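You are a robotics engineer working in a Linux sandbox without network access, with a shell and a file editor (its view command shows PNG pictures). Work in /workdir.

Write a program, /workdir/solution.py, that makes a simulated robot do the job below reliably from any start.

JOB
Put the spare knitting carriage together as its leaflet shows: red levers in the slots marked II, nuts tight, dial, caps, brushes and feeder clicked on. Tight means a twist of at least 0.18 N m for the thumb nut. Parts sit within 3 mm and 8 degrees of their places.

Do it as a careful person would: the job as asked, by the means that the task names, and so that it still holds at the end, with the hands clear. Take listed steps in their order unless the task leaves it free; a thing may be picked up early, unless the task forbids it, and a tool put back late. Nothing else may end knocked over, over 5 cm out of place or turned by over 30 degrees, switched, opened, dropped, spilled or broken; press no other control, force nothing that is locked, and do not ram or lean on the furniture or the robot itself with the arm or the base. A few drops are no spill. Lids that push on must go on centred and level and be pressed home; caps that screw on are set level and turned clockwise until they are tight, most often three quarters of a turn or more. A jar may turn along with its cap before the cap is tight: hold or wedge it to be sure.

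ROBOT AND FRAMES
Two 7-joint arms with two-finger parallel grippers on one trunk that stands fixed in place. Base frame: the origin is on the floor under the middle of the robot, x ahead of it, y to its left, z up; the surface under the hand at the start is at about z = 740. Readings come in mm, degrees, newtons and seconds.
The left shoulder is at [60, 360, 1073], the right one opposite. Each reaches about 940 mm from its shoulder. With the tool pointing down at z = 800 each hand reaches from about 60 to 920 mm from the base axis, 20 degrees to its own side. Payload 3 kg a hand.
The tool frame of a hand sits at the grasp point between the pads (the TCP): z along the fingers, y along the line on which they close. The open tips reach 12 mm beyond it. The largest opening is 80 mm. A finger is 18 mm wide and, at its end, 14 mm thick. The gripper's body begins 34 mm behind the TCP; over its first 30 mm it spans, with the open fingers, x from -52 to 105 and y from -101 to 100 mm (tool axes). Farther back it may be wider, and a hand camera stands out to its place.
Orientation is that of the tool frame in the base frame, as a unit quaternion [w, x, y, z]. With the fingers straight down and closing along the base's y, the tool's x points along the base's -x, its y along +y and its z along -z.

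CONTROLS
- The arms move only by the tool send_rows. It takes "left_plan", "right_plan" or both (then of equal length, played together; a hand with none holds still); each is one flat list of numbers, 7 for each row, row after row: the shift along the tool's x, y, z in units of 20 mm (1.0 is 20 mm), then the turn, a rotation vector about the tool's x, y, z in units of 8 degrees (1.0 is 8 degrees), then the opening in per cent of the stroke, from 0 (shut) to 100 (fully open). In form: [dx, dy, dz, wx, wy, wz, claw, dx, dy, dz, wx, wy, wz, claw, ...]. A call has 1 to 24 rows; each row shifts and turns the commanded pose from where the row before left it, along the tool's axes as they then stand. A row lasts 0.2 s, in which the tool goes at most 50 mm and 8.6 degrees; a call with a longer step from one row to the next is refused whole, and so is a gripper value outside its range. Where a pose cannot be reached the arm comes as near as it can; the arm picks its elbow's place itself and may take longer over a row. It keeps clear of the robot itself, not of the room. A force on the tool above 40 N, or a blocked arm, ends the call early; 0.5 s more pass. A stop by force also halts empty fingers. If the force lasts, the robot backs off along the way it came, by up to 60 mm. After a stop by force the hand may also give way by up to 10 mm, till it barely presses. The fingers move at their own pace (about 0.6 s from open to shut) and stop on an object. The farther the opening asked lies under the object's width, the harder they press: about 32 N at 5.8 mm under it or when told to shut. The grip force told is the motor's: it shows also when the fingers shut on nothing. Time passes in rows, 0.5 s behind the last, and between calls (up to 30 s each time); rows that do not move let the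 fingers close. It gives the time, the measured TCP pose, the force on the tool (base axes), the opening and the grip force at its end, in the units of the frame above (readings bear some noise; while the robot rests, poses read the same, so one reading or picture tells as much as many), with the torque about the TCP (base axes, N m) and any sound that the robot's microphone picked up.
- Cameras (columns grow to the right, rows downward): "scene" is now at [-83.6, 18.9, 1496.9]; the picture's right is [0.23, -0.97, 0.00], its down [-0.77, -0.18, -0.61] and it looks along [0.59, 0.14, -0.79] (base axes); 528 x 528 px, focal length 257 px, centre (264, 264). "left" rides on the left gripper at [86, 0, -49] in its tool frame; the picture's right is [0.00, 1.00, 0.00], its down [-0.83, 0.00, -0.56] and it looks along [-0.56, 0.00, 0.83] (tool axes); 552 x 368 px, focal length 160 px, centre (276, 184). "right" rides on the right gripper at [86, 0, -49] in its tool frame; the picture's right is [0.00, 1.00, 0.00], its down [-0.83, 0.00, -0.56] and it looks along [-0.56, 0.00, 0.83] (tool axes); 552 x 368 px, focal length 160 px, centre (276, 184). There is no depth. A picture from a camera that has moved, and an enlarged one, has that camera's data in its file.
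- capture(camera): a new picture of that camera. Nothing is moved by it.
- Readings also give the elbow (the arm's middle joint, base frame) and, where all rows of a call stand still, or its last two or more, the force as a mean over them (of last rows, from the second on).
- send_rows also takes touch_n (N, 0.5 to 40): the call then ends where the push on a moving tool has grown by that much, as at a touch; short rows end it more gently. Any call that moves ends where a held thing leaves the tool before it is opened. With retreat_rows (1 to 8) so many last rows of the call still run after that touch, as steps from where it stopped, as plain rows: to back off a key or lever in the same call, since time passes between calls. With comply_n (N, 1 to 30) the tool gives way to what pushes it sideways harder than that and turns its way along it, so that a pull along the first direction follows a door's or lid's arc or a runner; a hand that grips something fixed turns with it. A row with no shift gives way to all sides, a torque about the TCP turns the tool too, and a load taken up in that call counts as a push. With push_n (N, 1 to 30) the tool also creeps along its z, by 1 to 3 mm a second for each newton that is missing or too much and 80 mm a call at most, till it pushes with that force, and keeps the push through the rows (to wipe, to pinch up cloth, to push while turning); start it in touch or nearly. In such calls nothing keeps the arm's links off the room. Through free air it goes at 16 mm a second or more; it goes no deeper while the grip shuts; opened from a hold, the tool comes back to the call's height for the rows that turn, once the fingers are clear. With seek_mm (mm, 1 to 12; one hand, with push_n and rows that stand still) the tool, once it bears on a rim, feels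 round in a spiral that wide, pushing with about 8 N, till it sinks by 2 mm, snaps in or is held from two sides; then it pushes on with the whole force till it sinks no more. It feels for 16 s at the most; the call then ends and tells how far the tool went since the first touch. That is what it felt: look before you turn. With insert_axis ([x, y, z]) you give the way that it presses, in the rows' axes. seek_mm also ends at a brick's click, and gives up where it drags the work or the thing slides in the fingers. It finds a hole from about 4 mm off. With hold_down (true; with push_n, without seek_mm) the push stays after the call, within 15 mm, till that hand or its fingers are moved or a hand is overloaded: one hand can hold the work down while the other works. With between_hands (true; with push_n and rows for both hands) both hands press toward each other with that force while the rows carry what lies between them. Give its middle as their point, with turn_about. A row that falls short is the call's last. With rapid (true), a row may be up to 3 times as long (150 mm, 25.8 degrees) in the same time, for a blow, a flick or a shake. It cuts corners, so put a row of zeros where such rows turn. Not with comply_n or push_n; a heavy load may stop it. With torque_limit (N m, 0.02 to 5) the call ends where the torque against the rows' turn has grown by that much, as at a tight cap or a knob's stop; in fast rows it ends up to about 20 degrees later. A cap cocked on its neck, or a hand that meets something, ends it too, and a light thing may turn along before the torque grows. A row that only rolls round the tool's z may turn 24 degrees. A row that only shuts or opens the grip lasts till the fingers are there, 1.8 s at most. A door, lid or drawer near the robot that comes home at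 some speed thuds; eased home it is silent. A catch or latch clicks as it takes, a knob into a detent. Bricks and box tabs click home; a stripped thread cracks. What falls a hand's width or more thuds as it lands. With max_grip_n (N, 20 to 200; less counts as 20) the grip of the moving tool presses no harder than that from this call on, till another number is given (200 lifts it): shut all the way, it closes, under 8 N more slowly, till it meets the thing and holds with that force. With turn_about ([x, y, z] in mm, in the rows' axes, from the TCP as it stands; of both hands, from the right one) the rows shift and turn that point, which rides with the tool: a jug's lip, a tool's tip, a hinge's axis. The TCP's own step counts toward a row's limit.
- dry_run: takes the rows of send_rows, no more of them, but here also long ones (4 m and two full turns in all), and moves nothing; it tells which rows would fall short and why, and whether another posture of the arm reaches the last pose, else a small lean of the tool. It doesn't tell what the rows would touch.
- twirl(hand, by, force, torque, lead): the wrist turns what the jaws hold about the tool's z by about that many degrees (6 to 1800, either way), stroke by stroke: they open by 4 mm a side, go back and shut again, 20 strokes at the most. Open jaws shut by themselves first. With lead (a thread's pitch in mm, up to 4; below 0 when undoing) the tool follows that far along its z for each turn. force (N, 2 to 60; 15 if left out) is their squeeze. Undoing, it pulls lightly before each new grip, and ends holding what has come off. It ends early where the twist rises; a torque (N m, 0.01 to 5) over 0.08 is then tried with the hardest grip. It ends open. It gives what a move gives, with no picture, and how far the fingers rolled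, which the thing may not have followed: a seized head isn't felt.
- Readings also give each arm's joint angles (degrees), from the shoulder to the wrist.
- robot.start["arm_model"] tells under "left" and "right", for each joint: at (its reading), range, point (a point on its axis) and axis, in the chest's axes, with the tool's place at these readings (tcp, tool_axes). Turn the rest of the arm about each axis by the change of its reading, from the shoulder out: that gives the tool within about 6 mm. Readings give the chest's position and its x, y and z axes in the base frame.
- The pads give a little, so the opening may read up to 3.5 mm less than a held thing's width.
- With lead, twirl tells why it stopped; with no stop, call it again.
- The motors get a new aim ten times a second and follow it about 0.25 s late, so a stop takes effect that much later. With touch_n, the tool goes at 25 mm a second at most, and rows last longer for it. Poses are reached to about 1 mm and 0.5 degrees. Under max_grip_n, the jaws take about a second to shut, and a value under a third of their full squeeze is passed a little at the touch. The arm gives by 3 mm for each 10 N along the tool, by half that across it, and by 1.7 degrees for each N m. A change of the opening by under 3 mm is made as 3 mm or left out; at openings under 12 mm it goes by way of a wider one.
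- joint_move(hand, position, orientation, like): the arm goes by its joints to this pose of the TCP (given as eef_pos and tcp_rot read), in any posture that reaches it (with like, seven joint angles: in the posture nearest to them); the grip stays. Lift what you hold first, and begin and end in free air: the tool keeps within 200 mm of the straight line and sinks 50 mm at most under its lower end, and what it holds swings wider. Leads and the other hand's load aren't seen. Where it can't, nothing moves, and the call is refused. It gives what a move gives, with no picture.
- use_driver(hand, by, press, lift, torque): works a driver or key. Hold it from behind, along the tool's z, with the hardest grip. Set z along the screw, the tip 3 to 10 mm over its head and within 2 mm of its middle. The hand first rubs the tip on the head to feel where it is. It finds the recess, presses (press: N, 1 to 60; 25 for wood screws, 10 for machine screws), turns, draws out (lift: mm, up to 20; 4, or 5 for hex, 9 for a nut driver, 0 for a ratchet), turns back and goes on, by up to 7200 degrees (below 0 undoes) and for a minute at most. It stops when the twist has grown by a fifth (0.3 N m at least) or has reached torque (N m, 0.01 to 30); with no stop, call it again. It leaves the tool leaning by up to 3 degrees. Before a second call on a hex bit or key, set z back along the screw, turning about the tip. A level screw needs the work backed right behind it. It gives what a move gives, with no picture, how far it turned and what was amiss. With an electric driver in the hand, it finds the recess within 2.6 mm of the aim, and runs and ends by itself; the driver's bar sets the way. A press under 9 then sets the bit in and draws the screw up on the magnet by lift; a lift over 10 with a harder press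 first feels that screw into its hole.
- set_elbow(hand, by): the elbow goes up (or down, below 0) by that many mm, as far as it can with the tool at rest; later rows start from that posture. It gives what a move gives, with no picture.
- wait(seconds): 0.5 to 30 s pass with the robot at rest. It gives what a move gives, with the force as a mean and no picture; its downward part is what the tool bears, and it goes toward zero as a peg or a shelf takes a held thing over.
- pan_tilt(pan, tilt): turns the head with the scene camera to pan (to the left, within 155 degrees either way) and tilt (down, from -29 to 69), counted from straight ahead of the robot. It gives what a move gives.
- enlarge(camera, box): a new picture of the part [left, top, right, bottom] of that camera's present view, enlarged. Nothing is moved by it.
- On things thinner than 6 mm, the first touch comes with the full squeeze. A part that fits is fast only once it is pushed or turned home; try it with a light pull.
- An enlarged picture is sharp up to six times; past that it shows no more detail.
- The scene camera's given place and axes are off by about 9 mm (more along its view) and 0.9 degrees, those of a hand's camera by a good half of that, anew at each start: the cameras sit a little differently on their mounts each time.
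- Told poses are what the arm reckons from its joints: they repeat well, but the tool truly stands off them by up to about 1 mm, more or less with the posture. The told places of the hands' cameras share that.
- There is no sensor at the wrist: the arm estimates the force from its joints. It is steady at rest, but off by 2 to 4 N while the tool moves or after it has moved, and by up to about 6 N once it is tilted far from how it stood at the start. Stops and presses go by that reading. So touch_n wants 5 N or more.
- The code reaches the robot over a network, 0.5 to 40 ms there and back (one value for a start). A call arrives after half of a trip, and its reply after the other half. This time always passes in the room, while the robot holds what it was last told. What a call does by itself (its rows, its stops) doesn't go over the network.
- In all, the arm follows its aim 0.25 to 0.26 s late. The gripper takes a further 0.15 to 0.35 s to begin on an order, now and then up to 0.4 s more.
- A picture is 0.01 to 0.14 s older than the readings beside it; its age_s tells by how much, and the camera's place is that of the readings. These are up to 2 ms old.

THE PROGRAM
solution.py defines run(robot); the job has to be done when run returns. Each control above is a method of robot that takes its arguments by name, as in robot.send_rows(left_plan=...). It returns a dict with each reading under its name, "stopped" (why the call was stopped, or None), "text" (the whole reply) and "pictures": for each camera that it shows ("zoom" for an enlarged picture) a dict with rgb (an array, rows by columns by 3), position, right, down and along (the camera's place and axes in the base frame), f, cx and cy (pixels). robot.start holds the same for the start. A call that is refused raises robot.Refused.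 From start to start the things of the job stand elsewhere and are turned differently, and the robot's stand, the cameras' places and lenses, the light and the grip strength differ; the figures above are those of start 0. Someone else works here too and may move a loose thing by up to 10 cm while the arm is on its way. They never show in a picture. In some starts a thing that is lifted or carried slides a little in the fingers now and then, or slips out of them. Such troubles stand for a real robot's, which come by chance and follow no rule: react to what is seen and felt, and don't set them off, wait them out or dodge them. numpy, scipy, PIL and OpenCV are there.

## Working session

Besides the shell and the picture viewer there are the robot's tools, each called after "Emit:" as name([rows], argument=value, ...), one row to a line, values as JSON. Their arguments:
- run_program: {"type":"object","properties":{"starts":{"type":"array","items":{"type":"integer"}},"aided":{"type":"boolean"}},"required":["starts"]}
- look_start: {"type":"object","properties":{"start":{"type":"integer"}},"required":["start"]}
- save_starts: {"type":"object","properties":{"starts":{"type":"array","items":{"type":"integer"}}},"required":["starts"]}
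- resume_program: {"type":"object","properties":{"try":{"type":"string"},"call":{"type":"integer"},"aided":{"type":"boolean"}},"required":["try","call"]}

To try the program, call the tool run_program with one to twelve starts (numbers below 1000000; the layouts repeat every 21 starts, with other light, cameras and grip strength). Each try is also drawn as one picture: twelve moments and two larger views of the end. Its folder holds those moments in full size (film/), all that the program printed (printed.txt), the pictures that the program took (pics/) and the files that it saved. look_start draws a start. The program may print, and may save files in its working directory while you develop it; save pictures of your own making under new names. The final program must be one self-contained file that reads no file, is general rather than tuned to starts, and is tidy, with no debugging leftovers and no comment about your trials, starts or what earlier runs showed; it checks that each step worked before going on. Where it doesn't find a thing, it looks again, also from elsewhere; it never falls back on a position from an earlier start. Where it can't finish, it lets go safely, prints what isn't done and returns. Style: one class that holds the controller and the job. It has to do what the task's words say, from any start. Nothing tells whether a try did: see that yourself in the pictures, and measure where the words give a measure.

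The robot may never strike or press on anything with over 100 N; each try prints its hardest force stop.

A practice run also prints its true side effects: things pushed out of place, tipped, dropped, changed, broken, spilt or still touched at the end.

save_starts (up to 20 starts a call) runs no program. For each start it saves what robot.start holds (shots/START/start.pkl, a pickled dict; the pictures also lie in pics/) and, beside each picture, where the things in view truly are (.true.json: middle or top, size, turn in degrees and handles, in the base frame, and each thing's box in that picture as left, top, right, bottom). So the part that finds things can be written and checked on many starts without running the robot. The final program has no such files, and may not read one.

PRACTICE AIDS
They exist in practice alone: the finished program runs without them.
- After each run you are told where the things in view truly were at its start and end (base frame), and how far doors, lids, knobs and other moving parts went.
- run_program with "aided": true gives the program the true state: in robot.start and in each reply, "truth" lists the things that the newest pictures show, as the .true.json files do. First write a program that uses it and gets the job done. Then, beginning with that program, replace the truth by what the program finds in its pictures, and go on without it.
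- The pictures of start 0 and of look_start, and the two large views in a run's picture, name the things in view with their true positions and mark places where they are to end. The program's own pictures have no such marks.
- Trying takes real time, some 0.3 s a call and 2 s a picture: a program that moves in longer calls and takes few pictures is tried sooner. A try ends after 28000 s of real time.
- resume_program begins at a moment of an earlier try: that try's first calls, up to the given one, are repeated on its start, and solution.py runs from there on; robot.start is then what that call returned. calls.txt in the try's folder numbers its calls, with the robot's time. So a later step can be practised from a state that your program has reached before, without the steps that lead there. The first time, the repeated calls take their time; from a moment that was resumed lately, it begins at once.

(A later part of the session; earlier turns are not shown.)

```bash
cd /workdir && cat src/d_job.py
```

```text
# ---------------------------------------------------------------- the controller and the job

MAP_CORNER, MAP_SIZE = np.array([0.0, -900.0]), (1300, 1900)
PARKED = {'left': (590, 560, 1100), 'right': (590, -520, 1100)}
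# Pairs of places from which the left and the right hand look over the table.
OVERVIEWS = [((390, 400, 1170), (390, -230, 1170)), ((540, 520, 1130), (540, -400, 1130)),
             ((430, 250, 1130), (480, -110, 1130))]
# The hand's pitch as it takes a fallen part and as it sets it down.
TURNINGS = [pair[::order] for pair in ((-28, 48), (-22, 44), (-12, 48), (-28, 30)) for order in (1, -1)]


class Trouble(Exception):
    """A step did not go as it should."""


class Unreachable(Trouble):
    """The arm has no way to a pose, and has not set out."""


class Dropped(Exception):
    """The fingers have lost what they held."""


def cost_of(plan):
    return plan['cost'] if plan else np.inf


def without(things, thing):
    return [other for other in things if other is not thing]


class Job:
    def __init__(self, robot):
        self.robot = robot
        self.now = robot.start
        self.claw = {hand: 80.0 for hand in HANDS}
        self.aim = {hand: self.tcp(hand) for hand in HANDS}
        self.lens = {hand: make_view(robot.start['pictures'][hand], hand) for hand in HANDS}
        self.told_mount = {hand: inv(self.tcp(hand)) @ self.lens[hand]['told'] for hand in HANDS}
        self.mount = {hand: np.eye(4) for hand in HANDS}      # how each camera truly sits, against its told pose
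        self.pictures_taken = {hand: 1 for hand in HANDS}
        self.wood = {hand: None for hand in HANDS}
        self.table = 740.0
        self.base = self.leaflet = None
        self.steps = leaflet_steps(SLOTS[0])
        self.loose, self.fitted = [], []
        self.carrying = None        # the plan whose thing is in the fingers
        self.shunned = []           # hands and poses that have led to trouble
        self.heard = ''

    # ------------------------------------------------------------ moving

    def tcp(self, hand):
        w, x, y, z = self.now[hand + '_tcp_rot']
        return pose(self.now[hand + '_eef_pos'], Rotation.from_quat([x, y, z, w]).as_rotvec(degrees=True))

    def width(self, hand):
        return self.now[hand + '_gripper_width']

    def rows(self, hand, path, pace, turn=8.0):
        """Rows that take the tool through the poses, at most pace mm and turn degrees in each."""
        rows, at = [], self.aim[hand]
        for goal in path:
            start, count = at, int(max(distance(at, goal) / pace, angle_between(at, goal) / turn)) + 1
            for k in range(1, count + 1):
                after = between(start, goal, k / count)
                change, at = inv(at) @ after, after
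                rows.append([*change[:3, 3] / 20, *turn_of(change) / 8, self.claw[hand] / 0.8])
        return rows

    def still(self, hand, count):
        return [[0, 0, 0, 0, 0, 0, self.claw[hand] / 0.8]] * count

    def send(self, hand, rows, **options):
        """Plays the rows and tells why they were stopped, if they were."""
        for k in range(0, len(rows), 24):
            self.now = self.robot.send_rows(**{hand + '_plan': np.ravel(rows[k:k + 24]).tolist()}, **options)
            self.heard += self.now.get('heard') or ''
            for row in np.array(rows[k:k + 24]):
                self.aim[hand] = self.aim[hand] @ pose(20 * row[:3], 8 * row[3:6])
            stopped = self.now['stopped']
            if not stopped and not options and distance(self.aim[hand], self.tcp(hand)) > 8:
                stopped = 'the arm fell short'
            if stopped or 'push_n' in options:
                self.aim[hand] = self.tcp(hand)
            if self.carrying and self.carrying['hand'] == hand:
                if 'left the tool' in (stopped or '') or self.width(hand) < 2:
                    raise Dropped(f"the {self.carrying['thing']['kind']} slipped out of the fingers")
            if stopped:
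                return stopped
        return None

    def move(self, hand, path, pace=40.0, **options):
        return self.send(hand, self.rows(hand, path, pace) + self.still(hand, 1), **options)

    def rise(self, hand, by):
        """Takes the hand straight up, slowly at first."""
        self.move(hand, [lifted(self.aim[hand], 8)], 4)
        self.move(hand, [lifted(self.aim[hand], by - 8)], 20)

    def set_claw(self, hand, opening):
        self.claw[hand] = float(np.clip(opening, 0, 80))
        self.send(hand, self.still(hand, 3))

    def heights(self, things):
        """Height maps of the table with these things on it: with a small and with a generous margin round them."""
        solids = solids_of(things) + moved(BASE_BULK, self.base)['solids'] + moved(LEAFLET_BULK, self.leaflet)['solids']
        grid = np.full(MAP_SIZE, self.table, np.float32)
        for corners in sorted((solid['corners'] for solid in solids), key=lambda c: c[:, 2].max()):
            outline = cv2.convexHull(np.round((corners[:, :2] - MAP_CORNER)[:, ::-1]).astype(np.int32))
            cv2.fillConvexPoly(grid, outline, float(corners[:, 2].max()))
        return [cv2.dilate(grid, cv2.getStructuringElement(cv2.MORPH_ELLIPSE, (size, size))) for size in (3, 15)]

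    def surroundings(self, thing=None):
        return self.heights(without(self.loose + self.fitted, thing))

    @staticmethod
    def height_at(grid, points):
        return grid[tuple(np.clip(np.round(points[:, :2] - MAP_CORNER).astype(int), 0, np.subtract(MAP_SIZE, 1)).T)]

    def headroom(self, grid, T, cloud):
        """How far the points, given in the frame T, could sink before one meets something."""
        points = apply(T, cloud)
        return float((points[:, 2] - self.height_at(grid, points)).min())

    def fits(self, hand, T, opening, grids, room=1.0):
        """What speaks against having the hand at T, as a cost; infinite if it cannot be there."""
        (reach, bend, roll), cloud = arm_posture(hand, T), hand_cloud(round(opening))
        if T[2, 2] > -0.5 or not 1.5 < reach < 497 or bend < -20:
            return np.inf
        if any(self.headroom(grids[0], T, points) < room for points in (cloud[::20], cloud)):
            return np.inf
        roll = max(abs(wrist_roll(hand, T)[0]), abs(roll) - min(0.3 * reach, 20))
        if roll > 156 or self.headroom(grids[1], T, wrist_cloud(hand, T)) < 5:
            return np.inf
        cramped = self.headroom(grids[1], T, cloud) < room
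        tried = sum(max(0, 30 - angle_between(T, other)) for who, other in self.shunned
                    if who == hand and distance(T, other) < 40)
        return 8 * cramped + tried + 0.3 * max(0, 25 - reach) + 0.02 * roll + 0.1 * max(0, roll - 130, -bend)

    def route(self, hand, goal, grids, cloud, bend):
        """Poses from here to the goal, bent toward the robot, each as high as the things below require."""
        start = self.aim[hand]
        (roll0, lean0), (roll1, lean1) = wrist_roll(hand, start), wrist_roll(hand, goal)
        count = int(max(distance(start, goal) + 2 * bend, 3 * abs(roll1 - roll0),
                        3 * np.linalg.norm(lean1 - lean0)) / 10) + 2
        path, needed = [], []
        for share in np.linspace(0, 1, count):
            position = start[:3, 3] + share * (goal[:3, 3] - start[:3, 3]) - (bend * np.sin(np.pi * share), 0, 0)
            yaw = middle_yaw(hand, position) + roll0 + share * (roll1 - roll0)
            T = pose(position, lean0 + share * (lean1 - lean0)) @ flat(0, 0, 0, yaw) @ DOWN
            for _ in range(2):
                short = min(15, spare_reach(hand, start), spare_reach(hand, goal)) - spare_reach(hand, T)
                T[:2, 3] -= max(short, 0) * unit((position - shoulder(hand))[:2])
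            points = np.concatenate([cloud, wrist_cloud(hand, T)])
            room = self.headroom(grids[1], T, points)
            if room < -150:
                room = self.headroom(grids[0], T, points)
            path.append(T)
            needed.append(T[2, 3] + max(0, 10 - room))
        apart = np.abs(np.subtract.outer(np.arange(count), np.arange(count)))
        needed = (np.array(needed) - 8.0 * np.maximum(apart - 1, 0)).max(1)
        needed = np.minimum(np.maximum.accumulate(needed), np.maximum.accumulate(needed[::-1])[::-1])
        return [lifted(T, z - T[2, 3]) for T, z in zip(path, needed)] + [goal]

    def in_reach(self, hand, path):
        rows = self.rows(hand, path[:-1:len(path) // 22 + 1] + path[-1:], 4000, 360)
        reply = self.robot.dry_run(**{hand + '_plan': np.ravel(rows).tolist()})
        if 'fall short' in reply['text']:  #DEV
            note('dry', reply['text'][:200])  #DEV
        return 'fall short' not in reply['text']

    def travel(self, hand, goal):
        """Goes to a pose in free air, over whatever is in the way."""
        load = self.carrying['thing'] if self.carrying and self.carrying['hand'] == hand else None
        cloud = hand_cloud(round(max(self.width(hand), self.claw[hand])))
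        grids = self.surroundings(load)
        if load:
            cloud = np.concatenate([cloud, apply(load['held'], KINDS[load['kind']]['cloud'])])
        (x0, y0), _, (x1, y1), _ = apply(self.base, REST_ZONE)[:, :2].astype(int) - MAP_CORNER.astype(int)
        grids[1][x0:x1, y0:y1] = np.maximum(grids[1][x0:x1, y0:y1], self.table + REST_HEIGHT)
        routes = [self.route(hand, goal, grids, cloud, bend) for bend in (0, 60, 130, 220)]
        tops = [max(T[2, 3] for T in path) for path in routes]
        order = sorted(range(len(routes)), key=lambda k: tops[k] + 0.6 * len(routes[k]))
        path = next((routes[k] for k in order if tops[k] < self.table + 480 and self.in_reach(hand, routes[k])), None)
        if not path:
            raise Unreachable(f'the {hand} hand has no way to {goal[:3, 3].round()}')
        inject(self, hand, path, load)  #DEV
        stopped = self.move(hand, path[:-2:2 if load else 4] + path[-2:], 25 if load else 48)
        if not stopped and distance(self.tcp(hand), goal) > 3:
            note('off by', self.tcp(hand)[:3, 3] - goal[:3, 3], self.now[hand + '_joint angles'])  #DEV
            self.aim[hand] = self.tcp(hand)
            stopped = self.move(hand, [goal], 10)
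        if stopped or distance(self.tcp(hand), goal) > 6:
            note('joints', self.tcp(hand)[:3, 3], goal[:3, 3], self.now[hand + '_joint angles'])  #DEV
            raise Trouble(f'the {hand} hand did not arrive ({stopped})')
        self.aim[hand] = between(self.aim[hand], self.tcp(hand), 0.3)

    def park(self, hand):
        if distance(self.tcp(hand), hand_pose(PARKED[hand], 0)) > 30:
            self.travel(hand, hand_pose(PARKED[hand], 0))

    def use(self, hand):
        """Takes the other hand out of this one's way, and untwists this arm if its elbow has wandered."""
        self.park(HANDS[hand == 'left'])
        if abs(self.now[hand + '_joint angles'][2]) > 50:
            self.park(hand)
            note('twisted', self.now[hand + '_joint angles'])  #DEV
            with contextlib.suppress(self.robot.Refused):
                self.now = self.robot.joint_move(hand=hand, position=list(PARKED[hand]), orientation=[0, 0, 1, 0],
                                                 like=[-18, 5, 0, 110, 0, 65, -18])
                self.aim[hand] = self.tcp(hand)

    # ------------------------------------------------------------ looking

    def camera(self, view):
        return view['told'] @ self.mount[view['hand']] @ view['turn']

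    def photograph(self, hand, points, margin=0.0, screens=()):
        """A picture by this hand's camera, enlarged to the points (base frame) and a margin round them.

        The gripper hides part of the view, and so may the things that are given as screens.
        """
        lens, eye = self.lens[hand], self.told_mount[hand] @ self.mount[hand]
        to_camera = inv(self.tcp(hand) @ eye)
        seen = apply(to_camera, points)
        uv, pad = project(lens, seen), margin * lens['f'] / np.maximum(seen[:, 2:], 30)
        full = np.array(lens['rgb'].shape[1::-1])
        low, high = np.clip((uv - pad).min(0), 0, full), np.clip((uv + pad).max(0), 0, full)
        half = full / 2 * np.clip(((high - low) / full).max(), 1 / 6, 1)
        middle = np.clip((low + high) / 2, half, full - half)
        box = np.round([*middle - half, *middle + half]).astype(int).tolist()
        view = make_view(self.robot.enlarge(camera=hand, box=box)['pictures']['zoom'], hand, self.wood[hand])
        view['screens'] = (moved(hand_shape(round(self.width(hand))), inv(eye))['solids']
                           + solids_of([dict(thing, pose=to_camera @ thing['pose']) for thing in screens]))
        if self.pictures_taken[hand] < 12:
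            self.pictures_taken[hand] += 1
            self.told_mount[hand] = between(self.told_mount[hand], inv(self.tcp(hand)) @ view['told'],
                                            1 / self.pictures_taken[hand])
        view['tcp'] = view['told'] @ inv(self.told_mount[hand])
        self.aim[hand] = between(self.aim[hand], view['tcp'], 0.5)
        return view

    def score(self, views, name, T, shifts=np.zeros((1, 3)), step=2):
        """How well the pictures show such a part at T, moved by each of the shifts."""
        part = KINDS[name]
        return sum(score_shifts(view, self.camera(view), part['shape'], T, shifts, step,
                                colour_mask(view, part['colour'])) for view in views) / len(views)

    def best_of(self, views, name, poses, shifts, step):
        """The poses, each at the best of the shifts, as (score, pose) and best first."""
        table = [self.score(views, name, T, shifts, step) for T in poses]
        return sorted(((scores.max(), pose(shifts[scores.argmax()]) @ T) for scores, T in zip(table, poses)),
                      key=lambda option: -option[0])

    def refine(self, views, shape, T, sigma, reaches, count=250):
        """A shape's pose, fitted to the pictures from a guess, and the share of its edges that they confirm."""
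        cameras = [inv(self.camera(view)) for view in views]
        change, shares = fit_edges(views, shape, lambda x: [C @ nudged(T, x) for C in cameras], sigma, reaches, count)
        return nudged(T, change), float(np.mean(shares))

    # ------------------------------------------------------------ the first look round

    def overview(self, hand):
        """The table below and ahead of a hand that is held high, as one picture from above."""
        x, y = self.tcp(hand)[:2, 3]
        views = [self.photograph(hand, ring(rect(*xs, *ys), self.table))
                 for xs in ((x - 130, x + 210), (x + 160, 1000)) for ys in ((y - 360, y + 30), (y - 30, y + 360))]
        if self.wood[hand] is None:
            self.wood[hand] = views[0]['wood'] = wood_of([view['rgb'] for view in views])
        return seen_from_above(views, ((round(x) - 150, 1060), (round(y) - 420, round(y) + 420)), self.table)

    def find_base(self):
        """Places the carriage base roughly, and gives the overviews in which it was found."""
        places = grid_within(330, 4) + (650, 150, self.table + BASE_HEIGHT)
        for viewpoints in OVERVIEWS:
            for hand, viewpoint in zip(HANDS, viewpoints):
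                self.move(hand, [hand_pose(viewpoint, 0, -7)], 48)
            views = [self.overview(hand) for hand in HANDS]
            found = [(score, T, view) for view in views for score, T in search_shape(
                view, self.camera(view), BASE, None, places, 4, [flat(0, 0, 0, yaw) for yaw in range(-12, 13, 3)])]
            score, T, view = max(found, key=lambda f: f[0], default=(0, None, None))
            if score > 0.55:
                self.base = self.refine([view], BASE, T, (4, 4, 0.5, 0.05, 0.05, 2), (4, 2.5, 1.5))[0]
                return views
        raise Trouble('the carriage base was not found')

    def find_leaflet(self, views):
        """Places the leaflet, which stands behind the base."""
        shifts, found = grid_within(100, 3), []
        for yaw in range(-10, 11):
            T = self.base @ flat(170, 0, -BASE_HEIGHT, yaw)
            scores = sum(score_shifts(view, self.camera(view), LEAFLET_FOOT, T, shifts, 8, colour_mask(view, 'pale'))
                         for view in views)
            found.append((scores.max(), pose(shifts[scores.argmax()]) @ T))
        T = max(found, key=lambda f: f[0])[1]
        self.leaflet = self.refine(views, LEAFLET_FOOT, T, (4, 4, 0.1, 0.02, 0.02, 1), (5, 3, 2))[0]

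    def views_of_base(self, hand):
        """Yields pictures of the base from several sides, each with the base's pose in the camera's frame."""
        self.use(hand)
        grids, corners = self.surroundings(), apply(self.base, ring(rect(-94, 84, -126, 126), 0))
        facing, side = middle_yaw(hand, self.base[:3, 3]) - WRIST_MIDDLE[hand], np.sign(WRIST_MIDDLE[hand])
        for yaw, pitch in ((-60, 10), (0, -15), (0, 15), (70, 0), (130, 15), (30, 0), (-30, -10), (100, 25)):
            attitude = hand_pose((0, 0, 0), facing + side * yaw, pitch)
            eye = attitude @ self.told_mount[hand]
            T = pose(self.base[:3, 3] - 210 * unit(eye[:3, 2] + (0, 0, -0.7)) - eye[:3, 3]) @ attitude
            T[:2, 3] -= max(0, 25 - spare_reach(hand, T)) * 1.1 * unit((T[:3, 3] - shoulder(hand))[:2])
            if self.fits(hand, T, 80, grids, 15) == np.inf or T[2, 3] < self.table + 110:
                continue
            with contextlib.suppress(Unreachable):
                self.travel(hand, T)
                view = self.photograph(hand, corners, 10)
                for _, T in search_shape(view, self.camera(view), BASE, None, grid_within(36, 2) + self.base[:3, 3], 2,
                                         [flat(0, 0, 0, yaw_of(self.base) + turn) for turn in (-1.5, 0, 1.5)]):
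                    T, share = self.refine([view], BASE, T, (4, 4, 5, 1, 1, 1.5), (3, 2, 1.2, 0.8), 500)
                    if share > 0.6:
                        yield view, inv(self.camera(view)) @ T

    def calibrate(self, hand):
        """Learns how a hand's camera sits on its mount, from views of the base; the left hand also places the base."""
        sightings = list(itertools.islice(self.views_of_base(hand), 5))
        if len(sightings) < 2:
            raise Trouble(f'the {hand} camera did not get a good view of the base')
        views, poses = zip(*sightings)
        level = flat(*self.base[:2, 3], self.table + BASE_HEIGHT, yaw_of(self.base))

        def poses_of(x):
            return [inv(view['told'] @ pose(x[:3], x[3:6])) @ nudged(level, x[6:]) for view in views]

        placed = (15, 15, 0.5, 0.05, 0.05, 2) if hand == 'left' else (0.8, 0.8, 0.5, 0.05, 0.05, 0.2)
        x, _ = fit_edges(views, BASE, poses_of, (6, 6, 6, 1, 1, 1, *placed), (1, 1, 0.8, 0.6), 500, poses)
        self.mount[hand] = pose(x[:3], x[3:6])
        if hand == 'left':
            self.base = nudged(level, x[6:])
            self.table = self.base[2, 3] - BASE_HEIGHT
        return views

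    def slot_marked_two(self, views):
        """Which slot is marked II: the one with more red at its outer end."""
        def red(slot):
            x, y = np.meshgrid(slot + np.arange(-6, 6.1, 0.4), np.r_[-122:-114, 115:123])
            points, total = apply(self.base, np.stack([x, y, 0 * x], -1)), 0
            for view in views:
                log = np.log(pixels_at(view['rgb'], project(view, apply(inv(self.camera(view)), points))) + 8)
                tint = log[..., 0] - log[..., 1]
                total += (tint - tint.min(1, keepdims=True)).mean()
            note('red', slot, total / len(views))  #DEV
            return total

        return max(SLOTS, key=red)

    def on_the_table(self, view, places):
        """Those of the places that are this kit's, and that neither the leaflet nor the base hides from the camera."""
        bulk = moved(LEAFLET, self.leaflet)['solids'] + moved(BOARD, self.base)['solids']
        return places[~hidden(places + (0, 0, 15), self.camera(view)[:3, 3], bulk, 1)
                      & (places[:, 0] < self.base[0, 3] + WALL) & (places[:, 1] < self.base[1, 3] + OTHER_KIT)]

    def candidates(self, view, name, most, fallen=False):
        """Where an overview seems to show such a part, as (score, thing) and best first."""
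        part, found = KINDS[name], []
        step = 3 if part['size'] < 100 else 5
        places = self.on_the_table(view, grid_within(560, step) + (620, view['told'][1, 3], self.table))
        for _, T in search_shape(view, self.camera(view), part['shape'], part['colour'], places, step,
                                 attitudes(name, fallen), most):
            lean = 3.0 if name == 'sinker plate' else 0.1
            T = self.refine([view], part['shape'], T, (4, 4, 0.5 + lean, lean, lean, 8), (step + 1, 2, 1.2), 120)[0]
            found.append((self.score([view], name, T)[0], dict(kind=name, pose=T)))
        return sorted(found, key=lambda f: -f[0])

    def take_stock(self, views):
        """Lists the loose parts that the overviews show."""
        wanted = collections.Counter(step['kind'] for step in self.steps)
        found = [f for view in views for name in wanted for f in self.candidates(view, name, wanted[name] + 1)]
        for score, thing in sorted(found, key=lambda f: -f[0]):
            if wanted[thing['kind']] and score > 0.35 and not any(overlap(thing, other) for other in self.loose):
                wanted[thing['kind']] -= 1
                self.loose.append(thing)
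        for name in wanted.elements():
            self.find(name)

    def survey(self):
        views = self.find_base()
        self.find_leaflet(views)
        self.steps = leaflet_steps(self.slot_marked_two(self.calibrate('left')))
        self.calibrate('right')
        self.find_leaflet(views)
        self.take_stock(views)

    # ------------------------------------------------------------ looking for a part that is astray

    def look_over(self, point, turn):
        """Takes the nearer hand to where its camera has a point on the table in view, and gives that hand."""
        hand = min(HANDS, key=lambda hand: np.linalg.norm(point - shoulder(hand)))
        facing = middle_yaw(hand, point) - WRIST_MIDDLE[hand] + turn
        T, grids = hand_pose((*point[:2], self.table + 180), facing) @ pose((5, 0, 0)), self.surroundings()
        for _ in range(40):
            if spare_reach(hand, T) > 15 and self.fits(hand, T, 80, grids, 15) < 8:
                break
            T[:2, 3] += (10 if spare_reach(hand, T) > 400 else -10) * unit((T[:3, 3] - shoulder(hand))[:2])
        self.use(hand)
        self.claw[hand] = 80
        self.travel(hand, T)
        return hand

    def leads(self, hand, thing):
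        """A few places round the one known last where a wide picture may show the thing."""
        name, part, centre = thing['kind'], KINDS[thing['kind']], middle_of(thing)
        view = self.photograph(hand, ring(circle(135 + part['size'] / 2, *centre[:2], 12), self.table))
        ground = cv2.morphologyEx(self.heights([t for t in without(self.fitted, thing) if t['kind'] == 'cover'])[0],
                                  cv2.MORPH_OPEN, np.ones((21, 21)))
        places = grid_within(135, 4) + centre
        places[:, 2] = self.height_at(ground, places)
        places = self.on_the_table(view, places[places[:, 2] < self.table + 65])
        found = [dict(kind=name, pose=T, views=[]) for _, T in search_shape(
            view, self.camera(view), part['shape'], part['colour'], places, 4, attitudes(name, True), 8)]
        known = [other for other in without(self.loose + self.fitted, thing) if KINDS[other['kind']]['size'] < 100]
        return [lead for lead in found if all(np.linalg.norm((middle_of(lead) - middle_of(other))[:2]) > 9
                                              for other in known if other['kind'] == name or other.get('step'))][:4]

    def work_out(self, lead, thorough):
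        """Finds how the part lies at a lead's place, from the close pictures of it, and notes how well that fits."""
        name, views, part = lead['kind'], lead['views'], KINDS[lead['kind']]
        line = np.arange(-2, 3)
        poses = [pose(middle_of(lead) - apply(T, part['middle'])) @ T for T in attitudes(name, True, thorough)]
        starts, lead['score'] = [], 0
        for _, T in self.best_of(views, name, poses, lattice(*[4 * line] * 2, 5 * line * (len(views) > 1)), 5):
            if len(starts) < 1 + 3 * thorough and all(angle_between(T, other) > 30 for other in starts):
                starts.append(T)
        for T in starts + [lead['pose']]:
            for angle, step in ((16, 3), (16, 3), (8, 2), (8, 2), (4, 1)):
                turns = angle * min(1, 70 / part['size']) * np.concatenate([np.zeros((1, 3)), np.eye(3), -np.eye(3)])
                poses = [turned_about(apply(T, part['middle']), turn) @ T for turn in turns]
                T = self.best_of(views, name, poses, lattice(*[step * line] * 3), step)[0][1]
            T, share = self.refine(views, part['shape'], T, (3, 3, 3, 8, 8, 8), (2.5, 1.5, 1, 0.7))
            score = (share + self.score(views, name, T)[0]) / 2 + 0.06 * (tilt_of(T) < 45)
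            if thorough:  #DEV
                note('  start', score, 'share', share, 'tilt', tilt_of(T), apply(T, part['middle']))  #DEV
            if score > lead['score']:
                lead['score'], lead['pose'] = score, T

    def locate(self, thing, turns):
        """Looks from several sides for a thing near where it was, however it lies. True if it was found."""
        leads = None
        for turn in turns:
            with contextlib.suppress(Unreachable):
                hand = self.look_over(middle_of(leads[0] if leads else thing), turn)
                leads = leads or self.leads(hand, thing)
                for lead in leads:
                    lead['views'].append(self.photograph(hand, cloud_of(lead), 18))
                    self.work_out(lead, False)
                leads.sort(key=lambda lead: -lead['score'])
                note('leads', thing['kind'], [(lead['score'], tilt_of(lead['pose']), *middle_of(lead)) for lead in leads])  #DEV
                leads = [lead for lead in leads[:2] if lead['score'] > leads[0]['score'] - 0.15]
        for lead in leads or ():
            if lead['score'] < 0.8 or tilt_of(lead['pose']) > 6:
                self.work_out(lead, True)
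        best = max(leads or (), key=lambda lead: lead['score'], default=None)
        if not best or best['score'] < 0.52 or len(best['views']) < 2:
            return False
        T = thing['pose'] = best['pose']
        if tilt_of(T) < 4 and T[2, 3] < self.table + 2:
            thing['pose'] = flat(*T[:2, 3], self.table, yaw_of(T))
        self.refine(best['views'], KINDS[thing['kind']]['shape'], thing['pose'], [0.01] * 6, (0.7,))  #DEV
        note('LOCATED', thing['kind'], best['score'], 'tilt', tilt_of(T), 'yaw', yaw_of(T), middle_of(thing))  #DEV
        self.loose = [other for other in self.loose
                      if other is thing or np.linalg.norm(middle_of(other) - middle_of(thing)) > 6]
        return True

    def search(self, thing):
        """Finds a loose thing that is not where it was, or else strikes it from the list."""
        if self.locate(thing, (0, 80, -80)) or self.locate(thing, (-110, -35, 45)):
            return True
        note('LOST', thing['kind'], middle_of(thing))  #DEV
        self.loose = without(self.loose, thing)
        return False

    def find(self, name):
        """Looks over the whole table, from one place after another, for a part that is not on the list."""
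        for hand, viewpoint in (pair for viewpoints in OVERVIEWS[::-1] for pair in zip(HANDS, viewpoints)):
            self.use(hand)
            self.travel(hand, hand_pose(viewpoint, 0, -7))
            new = [thing for score, thing in self.candidates(self.overview(hand), name, 6, True) if score > 0.4
                   and not any(overlap(thing, other) for other in self.loose + self.fitted)]
            for thing in new[:2]:
                if self.locate(thing, (0, 80, -80)):
                    self.loose.append(thing)
                    return
        raise Trouble(f'a {name} was not found')
```

```bash
cd /workdir && cat src/e_job.py
```

```text
    # ------------------------------------------------------------ planning

    def best_turn(self, hand, name, T, hold, opening, grids):
        """The cost of the best way to have this hold on a part at T, and T turned to suit it."""
        turned = [T @ flat(0, 0, 0, yaw) for yaw in range(0, 360, KINDS[name]['spin'])]
        return min(((self.fits(hand, T @ hold, opening, grids), T) for T in turned), key=lambda option: option[0])

    def pick_ups(self, thing, grids, fetching):
        """Yields the ways to pick a thing up, cheapest first. Ways like those that have failed on it cost more."""
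        waiting = []
        for way, hand in itertools.product(holds(thing['kind'], fetching), HANDS):
            while waiting and waiting[0]['cost'] < way['cost']:
                yield waiting.pop(0)
            cost, T = self.best_turn(hand, thing['kind'], thing['pose'], way['hold'], way['opening'], grids)
            if cost < np.inf:
                cost += sum(max(0, 30 - np.linalg.norm(turn_of(inv(failed) @ T @ way['hold'])))
                            for failed in thing.get('failed', ()))
                waiting.append(dict(way, thing=thing, hand=hand, start=T, fetching=fetching, cost=way['cost'] + cost))
                waiting.sort(key=lambda way: way['cost'])
        yield from waiting

    def plan_fitting(self, thing, goal, grids):
        """The best way to take a thing straight to its place, if there is one."""
        best = None
        for way in self.pick_ups(thing, grids, False):
            if way['cost'] > cost_of(best):
                break
            cost, T = self.best_turn(way['hand'], thing['kind'], goal, way['hold'], way['width'] + RELEASE, grids)
            cost += way['cost'] + 2 * (way['hand'] == 'right')
            if cost < cost_of(best):
                best = dict(way, goal=T, cost=cost)
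        return best

    def free_spots(self, thing, grid):
        """Places near the robot with room for a thing, best first. The rest of the sinker plate is left alone."""
        room = cv2.distanceTransform(np.uint8(grid <= self.table + 1), cv2.DIST_L2, 3)
        size, spots = KINDS[thing['kind']]['size'], []
        for spot in itertools.product(range(320, 720, 25), range(-330, 760, 25)):
            x, y = spot - self.base[:2, 3]
            free = min(room[tuple((spot - MAP_CORNER).astype(int))], 520 - y,
                       max(-240 - x, x + 90, 70 - y), spot[0] - 270, spot[1] + 400) - size / 2
            way = np.linalg.norm(spot - thing['pose'][:2, 3])
            if free > 8 and way > 40:
                spots.append((way + 0.7 * np.hypot(x, y) - 3 * min(free, 60), spot))
        return [np.array(spot) for _, spot in sorted(spots)]

    def setting_down(self, way, grids, goal=None):
        """The way with a free spot to end at, from which the thing can be fitted at the goal, if one is given."""
        thing = way['thing']
        for spot, turn in itertools.product(self.free_spots(thing, grids[1])[:30], (0, 35, -35, 80, -80)):
            T = flat(0, 0, self.table, yaw_of(way['start']) + turn)
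            T[:2, 3] = spot - apply(T, KINDS[thing['kind']]['middle'])[:2]
            if self.fits(way['hand'], T @ way['hold'], way['opening'], grids, 0.5) < 3:
                if goal is None or cost_of(self.plan_fitting(dict(kind=thing['kind'], pose=T), goal, grids)) < 25:
                    return dict(way, goal=T, fetching=True)
        return None

    def plan_move(self, thing, goal, grids):
        """The best way to fit a thing, or else to bring it to a free spot. Without a goal, only the latter."""
        direct = None if goal is None else self.plan_fitting(thing, goal, grids)
        if cost_of(direct) < 24:
            return direct
        for way in itertools.islice(self.pick_ups(thing, grids, True), 6):
            fetch = self.setting_down(way, grids, goal)
            if fetch:
                return min(direct, dict(fetch, cost=fetch['cost'] + 16), key=cost_of)
        return direct

    def plan_with_neighbours(self, thing, goal, depth=2):
        """The next move toward getting a thing to its goal: its own, or that of a part which is in the way."""
        plan = self.plan_move(thing, goal, self.heights([thing]))
        if cost_of(plan) < 30 or not depth:
            return plan
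        alone = self.plan_move(thing, goal, self.heights(self.loose))
        if cost_of(alone) + 15 < cost_of(plan):
            ends = [alone['start']] + [alone['goal']] * (not alone['fetching'])
            for other, T in itertools.product(self.loose, ends):
                if other is not thing and distance(other['pose'], T) < 230 and self.fits(
                        alone['hand'], T @ alone['hold'], alone['opening'], self.heights(things=[other])) == np.inf:
                    return self.plan_with_neighbours(other, None, depth - 1) or plan
        return plan

    # ------------------------------------------------------------ picking up

    def close_look(self, hand, thing, margin):
        return self.photograph(hand, apply(thing['pose'], KINDS[thing['kind']]['cloud']), margin)

    def sight(self, view, thing, radius):
        """Looks for a thing near where it was, and notes its pose if it is there."""
        part, T = KINDS[thing['kind']], thing['pose']
        turns = (0,) if part['spin'] == ROUND else range(-42, 43, 6) if part['size'] < 100 else range(-8, 9, 2)
        found = search_shape(view, self.camera(view), part['shape'], part['colour'], grid_within(radius, 1.5) + T[:3, 3],
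                             1.5, [nudged(T, (*-T[:3, 3], 0, 0, yaw)) for yaw in turns])
        if not found:
            return False
        lean = 3.0 if thing['kind'] == 'sinker plate' else 0.1
        T, share = self.refine([view], part['shape'], found[0][1], (3, 3, 0.4 + lean, lean, lean, 6), (2.5, 1.5, 1, 0.6))
        note('sight', 'score', found[0][0], 'share', share, 'moved', T[:3, 3] - thing['pose'][:3, 3], 'tilt', tilt_of(T))  #DEV
        if share > 0.45 and found[0][0] > 0.35:
            thing['pose'] = T
        return thing['pose'] is T

    def look_over(self, hand, point, radius, height, turn=0):
        """A picture of the table round a point, from as nearly above it as the hand can get."""
        facing = middle_yaw(hand, point) + (45 if hand == 'left' else -45) + turn
        T = hand_pose((*point[:2], self.table + height), facing) @ pose((-40, 0, 0))
        grids = self.heights()
        for _ in range(40):
            if spare_reach(hand, T) > 15 and self.fits(hand, T, 80, grids, 15) < 8:
                break
            T[:2, 3] += (10 if spare_reach(hand, T) > 400 else -10) * unit((T[:3, 3] - shoulder(hand))[:2])
        self.use(hand)
        self.claw[hand] = 80
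        self.travel(hand, T)
        return self.photograph(hand, ring(circle(radius, *point[:2], 8), self.table))

    def search(self, hand, thing):
        """Finds a thing that is not where it was."""
        name, last = thing['kind'], thing['pose'][:3, 3]
        others = [other for other in self.loose if other is not thing]
        for turn in (0, 70, -70):
            view = self.look_over(hand, last, 115 + KINDS[name]['size'] / 2, 190, turn)
            found = [(score, T) for score, T in self.candidates(view, name, last, 125, 3, 4)
                     if not any(overlap(dict(thing, pose=T), other) for other in others)]
            score, T = max(found, key=lambda f: f[0], default=(0, None))
            note('search', name, [f[0] for f in found], None if T is None else T[:3, 3])  #DEV
            if score > 0.5:
                thing['pose'] = T
                return
        raise SystemExit(f'the {name} was not found')

    def grasp(self, plan):
        """Closes the fingers on a thing and notes how it sits in them. False if the move has to be planned anew."""
        thing, hand = plan['thing'], plan['hand']
        thing['pose'] = plan['start']
        self.use(hand)
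        self.claw[hand] = plan['opening']
        self.travel(hand, lifted(thing['pose'] @ plan['hold'], 55))
        above = self.close_look(hand, thing, 16)
        if not self.sight(above, thing, 14):
            self.search(hand, thing)
            return False
        at = thing['pose'] @ plan['hold']
        if self.fits(hand, at, plan['opening'], self.heights([thing]), 0.3) == np.inf:
            return False
        thing.setdefault('failed', []).append(at)
        self.move(hand, [lifted(at, 32)], 15)
        if self.move(hand, [lifted(at, 24), lifted(at, 3)], 5, touch_n=9) or self.move(hand, [at], 2, touch_n=9):
            raise Trouble(f"the fingers met something beside the {thing['kind']}")
        self.set_claw(hand, 0)
        note('closed', self.width(hand), 'of', plan['width'], 'at', self.tcp(hand)[:3, 3] - at[:3, 3], 'F', self.now[hand + '_contact_force'], self.now[hand + '_grip_force'])  #DEV
        if not -min(4.5, plan['width'] / 2) < self.width(hand) - plan['width'] < (8 if plan['fetching'] else 3):
            raise Trouble(f"the fingers did not close well on the {thing['kind']}")
        thing['failed'] = []
        thing['held'] = inv(self.tcp(hand)) @ thing['pose']
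        if not plan['fetching']:
            self.measure_hold(plan, above)
        return True

    def measure_hold(self, plan, above):
        """Works out how a thing sits in the fingers, from pictures of it before and after they closed."""
        thing = plan['thing']
        view = self.close_look(plan['hand'], thing, 5)
        tcp, before, pivot = view['tcp'], thing['pose'], pose((0, 0, 5))
        expected = inv(tcp) @ before
        expected = pose((0, -(expected @ plan['hold'])[1, 3], 0)) @ expected

        def held(x):
            return inv(tcp) @ pose(x[:3]) @ tcp @ pivot @ pose(x[3:6], x[6:9]) @ inv(pivot) @ expected

        def poses_of(x):
            return [inv(self.camera(above)) @ pose(x[:3]) @ before, inv(self.camera(view)) @ tcp @ held(x)]

        x, shares = fit_edges([above, view], KINDS[thing['kind']]['shape'], poses_of,
                              (1, 1, 1, 0.5, 0.5, 0.2, 1, 1, 3), (2, 1.2, 0.8, 0.6))
        thing['held'] = held(x)
        thing['first'] = self.in_hand(view, thing)[0]
        note('held', shares, 'vs plan', (thing['held'] @ plan['hold'])[:3, 3], turn_of(thing['held'] @ plan['hold']))  #DEV

    def in_hand(self, view, thing):
        """The pose of a held thing in the tool's frame by this picture alone, and the share of its edges confirmed."""
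        eye, pivot = inv(self.camera(view)) @ view['tcp'], pose((0, 0, 5))

        def held(x):
            return pivot @ pose(x[:3], x[3:]) @ inv(pivot) @ thing['held']

        x, shares = fit_edges([view], KINDS[thing['kind']]['shape'], lambda x: [eye @ held(x)],
                              (1.5, 0.3, 2, 1, 4, 2), (3, 2, 1.2, 0.8, 0.6))
        return held(x), shares[0]

    def check_hold(self, hand, thing):
        """Looks at how the thing sits in the fingers now."""
        thing['pose'] = self.tcp(hand) @ thing['held']
        now, share = self.in_hand(self.close_look(hand, thing, 5), thing)
        slide = now @ inv(thing['first'])
        points = apply(thing['held'], KINDS[thing['kind']]['cloud'])
        most = np.linalg.norm(apply(slide, points) - points, axis=1).max()
        note('slide', slide[:3, 3], turn_of(slide), 'most', most, 'share', share, 'width', self.width(hand))  #DEV
        if most > 0.8:
            thing['held'], thing['first'] = slide @ thing['held'], now

    # ------------------------------------------------------------ putting down

    def let_go(self, hand, thing, opening):
        """Opens the fingers round a thing and takes them straight up."""
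        thing['pose'] = self.tcp(hand) @ thing.pop('held')
        self.set_claw(hand, opening)
        self.move(hand, [lifted(self.aim[hand], 8)], 4)
        self.move(hand, [lifted(self.aim[hand], 50)], 20)

    def put_down(self, plan):
        """Sets a held thing on the table. A hand that leans sideways has tipped it, and takes half of that back."""
        thing, hand = plan['thing'], plan['hand']
        seat = plan['goal'] @ inv(thing['held'])
        lean = np.degrees(np.arcsin(seat[2, 1])) * unit(np.cross(seat[:3, 1], (0, 0, 1)))
        seat = nudged(seat, (0, 0, 0, *-lean / 2 * (thing['kind'] != 'handle')))
        self.travel(hand, lifted(seat, 20), thing)
        self.move(hand, [lifted(seat, 12), lifted(seat, -0.8)], 2, touch_n=7)
        note('put down', self.tcp(hand)[:3, 3] - seat[:3, 3], self.now[hand + '_contact_force'], self.width(hand), brief(self.now))  #DEV
        self.let_go(hand, thing, max(plan['opening'], self.width(hand) + 8))
        thing['pose'] = plan['goal']

    def engage(self, plan, step, seek):
        """Lowers a held thing into its guides, feeling round for them by seek mm if need be. True if it went in."""
        thing, hand = plan['thing'], plan['hand']
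        self.travel(hand, lifted(plan['goal'] @ inv(thing['held']), step['entry'] + 14), thing)
        self.check_hold(hand, thing)
        seat = plan['goal'] @ inv(thing['held'])
        if self.fits(hand, seat, plan['width'] + RELEASE - 2, self.heights([thing]), -0.5) == np.inf:
            raise Trouble(f"the {thing['kind']} sits badly in the fingers")

        def went_in():
            note('down', self.tcp(hand)[:3, 3] - seat[:3, 3], 'F', self.now[hand + '_contact_force'], 'w', self.width(hand), brief(self.now))  #DEV
            return self.tcp(hand)[2, 3] - seat[2, 3] < step['rest'] + 1.8

        self.heard = ''
        self.move(hand, [lifted(seat, step['entry'] + 10), lifted(seat, step['entry'] + 4)], 4)
        self.move(hand, [lifted(seat, step['entry'] + 1.5), lifted(seat, -1.5)], 2, touch_n=9)
        if seek and not went_in():
            self.send(hand, self.still(hand, 10), push_n=10, seek_mm=seek)
            self.aim[hand] = self.tcp(hand)
        if not went_in():
            self.move(hand, [lifted(self.aim[hand], step['entry'] + 6)], 4)
            return False
        for force in (22, 30):
            if step['how'] == 'click' and not self.heard:
                self.move(hand, [lifted(self.aim[hand], seat[2, 3] - self.aim[hand][2, 3] - 14)], 1.5, touch_n=force)
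                went_in()  #DEV
        return step['how'] != 'click' or bool(self.heard)

    def insert(self, plan, step):
        thing, hand, goal = plan['thing'], plan['hand'], plan['goal']
        if not any(self.engage(plan, step, seek) for seek in (0, 3, 5)):
            raise Trouble(f"the {thing['kind']} did not go into its place")
        self.let_go(hand, thing, plan['width'] + RELEASE)
        thing['pose'] = goal
        view = self.close_look(hand, thing, 8)
        T, share = self.refine([view], KINDS[thing['kind']]['shape'], goal, (2, 2, 0.05, 0.05, 0.05, 2), (3, 2, 1.2, 0.8))
        note('seated', (inv(goal) @ T)[:2, 3], turn_of(inv(goal) @ T)[2], 'share', share)  #DEV
        if thing['kind'] in ('cover', 'sinker plate'):
            thing['pose'] = between(goal, T, 0.5)
        if step['how'] == 'screw':
            self.screw(hand, thing)

    def screw(self, hand, nut):
        """Runs a nut down its stud stroke by stroke, and turns on till the twist shows that it is tight."""
        axis = np.array([*nut['pose'][:2, 3], self.base[2, 3] + NUT_TIPS + 12])
        grids, opened, light = self.heights([nut]), 33.0, 21.0
        yaws = middle_yaw(hand, axis) + np.arange(-150, 151, 5)
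        free = [list(run) for ok, run in itertools.groupby(
            yaws, lambda yaw: self.fits(hand, hand_pose(axis, yaw), opened, grids, 0.3) < np.inf) if ok]
        span = min(max(map(np.ptp, free), default=0) - 16, 138)
        if span < 40:
            raise Trouble('there is no room to turn the nut')
        start = hand_pose(axis, np.mean(max(free, key=len)) + span / 2)
        note('stroke', span, 'from', yaw_of(start @ DOWN))  #DEV
        self.claw[hand] = opened
        self.travel(hand, lifted(start, 30))
        if self.move(hand, [lifted(start, 16), start], 3, touch_n=9):
            raise Trouble('the fingers met the nut')

        def rolls(angle, count, opening):
            rest = [[0, 0, 0, 0, 0, 0, opening / 0.8]]
            return rest + [[0, 0, 0, 0, 0, angle / count / 8, opening / 0.8]] * count + rest

        def twists(count, opening):
            for _ in range(count):
                self.send(hand, rolls(span / 22, 1, opening))
                yield self.now[hand + '_wrist_torque'][2]

        for turns in (THREAD - 0.1, 0.3, 1, 2):
            for _ in range(int(np.ceil(turns * 360 / span))):
                if self.send(hand, rolls(span, 6, light) + rolls(-span, 6, opened)):
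                    note('stroke stopped', brief(self.now))  #DEV
                    self.move(hand, [start])
            idle = np.mean(list(twists(6, opened)))
            readings = list(twists(16, 0))
            twist = np.mean(sorted(readings)[-3:]) - idle
            note('twist', twist, 'idle', idle, readings, 'F', self.now[hand + '_contact_force'], self.now[hand + '_grip_force'], self.heard)  #DEV
            self.set_claw(hand, opened)
            if twist > TIGHT:
                break
            self.move(hand, [start])
        self.move(hand, [lifted(self.aim[hand], 10), lifted(self.aim[hand], 45)], 10)
        nut['pose'] = lifted(nut['pose'], -THREAD)
        if twist <= TIGHT:
            raise Trouble('a nut did not get tight')

    # ------------------------------------------------------------ the job

    def place_of(self, step):
        """Where a step's part belongs, in the robot's frame."""
        carrier = next((thing['pose'] for thing in self.fitted if thing['kind'] == step['on']), None)
        if carrier is None:
            carrier = next((self.place_of(other) for other in STEPS if other['kind'] == step['on']), self.base)
        return carrier @ step['place']

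    def carry_out(self, plan, step=None):
        """Makes one planned move and clears up after it if it fails. True if it has fitted the step's part."""
        thing, hand = plan['thing'], plan['hand']
        note('MOVE', len(self.fitted), thing['kind'], 'fetch' if plan['fetching'] else 'fit', hand, 'cost', plan['cost'], np.array(plan['angles']), 'from', thing['pose'][:2, 3], 'to', plan['goal'][:2, 3])  #DEV
        try:
            if not self.grasp(plan):
                return False
            if plan['fetching']:
                self.put_down(plan)
                return False
            self.insert(plan, step)
            return True
        except Dropped:
            note('DROPPED', self.tcp(hand)[:3, 3])  #DEV
            T = self.tcp(hand) @ thing.pop('held')
            thing['pose'] = flat(*T[:2, 3], self.table, yaw_of(T))
            self.search(hand, thing)
        except Trouble as trouble:
            note('TROUBLE', trouble)  #DEV
            if 'held' in thing:
                self.put_down(self.setting_down(dict(plan, hold=inv(thing['held'])), self.heights([thing])))
            else:
                self.set_claw(hand, plan['opening'])
                self.move(hand, [lifted(self.tcp(hand), 50)], 10)
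        return False

    def clear_the_rear(self):
        """Fetches the parts that would be hard to get at once the carriage has grown."""
        built = [dict(kind=step['kind'], pose=self.place_of(step)) for step in STEPS]
        for thing in list(self.loose):
            turn = max(k for k, step in enumerate(STEPS) if step['kind'] == thing['kind'])
            for _ in range(3):
                if distance(thing['pose'], self.base) > 260:
                    break
                now, later = (cost_of(next(self.pick_ups(thing, self.heights(things=things), True), None))
                              for things in ([], built[:turn]))
                plan = self.plan_with_neighbours(thing, None) if later > now + 12 else None
                if not plan:
                    break
                self.carry_out(plan)

    def do_step(self, step):
        for attempt in range(10):
            plans = [self.plan_with_neighbours(thing, self.place_of(step))
                     for thing in self.loose if thing['kind'] == step['kind']]
            plan = min(plans, key=cost_of, default=None)
            if not plan:
                raise Trouble(f"the {step['kind']} is out of reach")
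            if self.carry_out(plan, step):
                self.loose = [other for other in self.loose if other is not plan['thing']]
                self.fitted.append(plan['thing'])
                return
        raise Trouble(f"the {step['kind']} would not go on")

    def run(self):
        self.survey()
        note('base', self.base[:3, 3], yaw_of(self.base), 'leaflet', (inv(self.base) @ self.leaflet)[:3, 3], yaw_of(self.leaflet))  #DEV
        note('stock', len(self.loose), ' '.join(f"{t['kind']}({t['pose'][0, 3]:.0f},{t['pose'][1, 3]:.0f})" for t in self.loose))  #DEV
        checkpoint(self)  #DEV
        self.assemble()

    def assemble(self):
        if not self.fitted:
            self.clear_the_rear()
        for step in STEPS[len(self.fitted):]:
            checkpoint(self)  #DEV
            self.do_step(step)
        for hand in HANDS:
            self.park(hand)
        note('ALL DONE')  #DEV


def run(robot):
    Job(robot).run()
```

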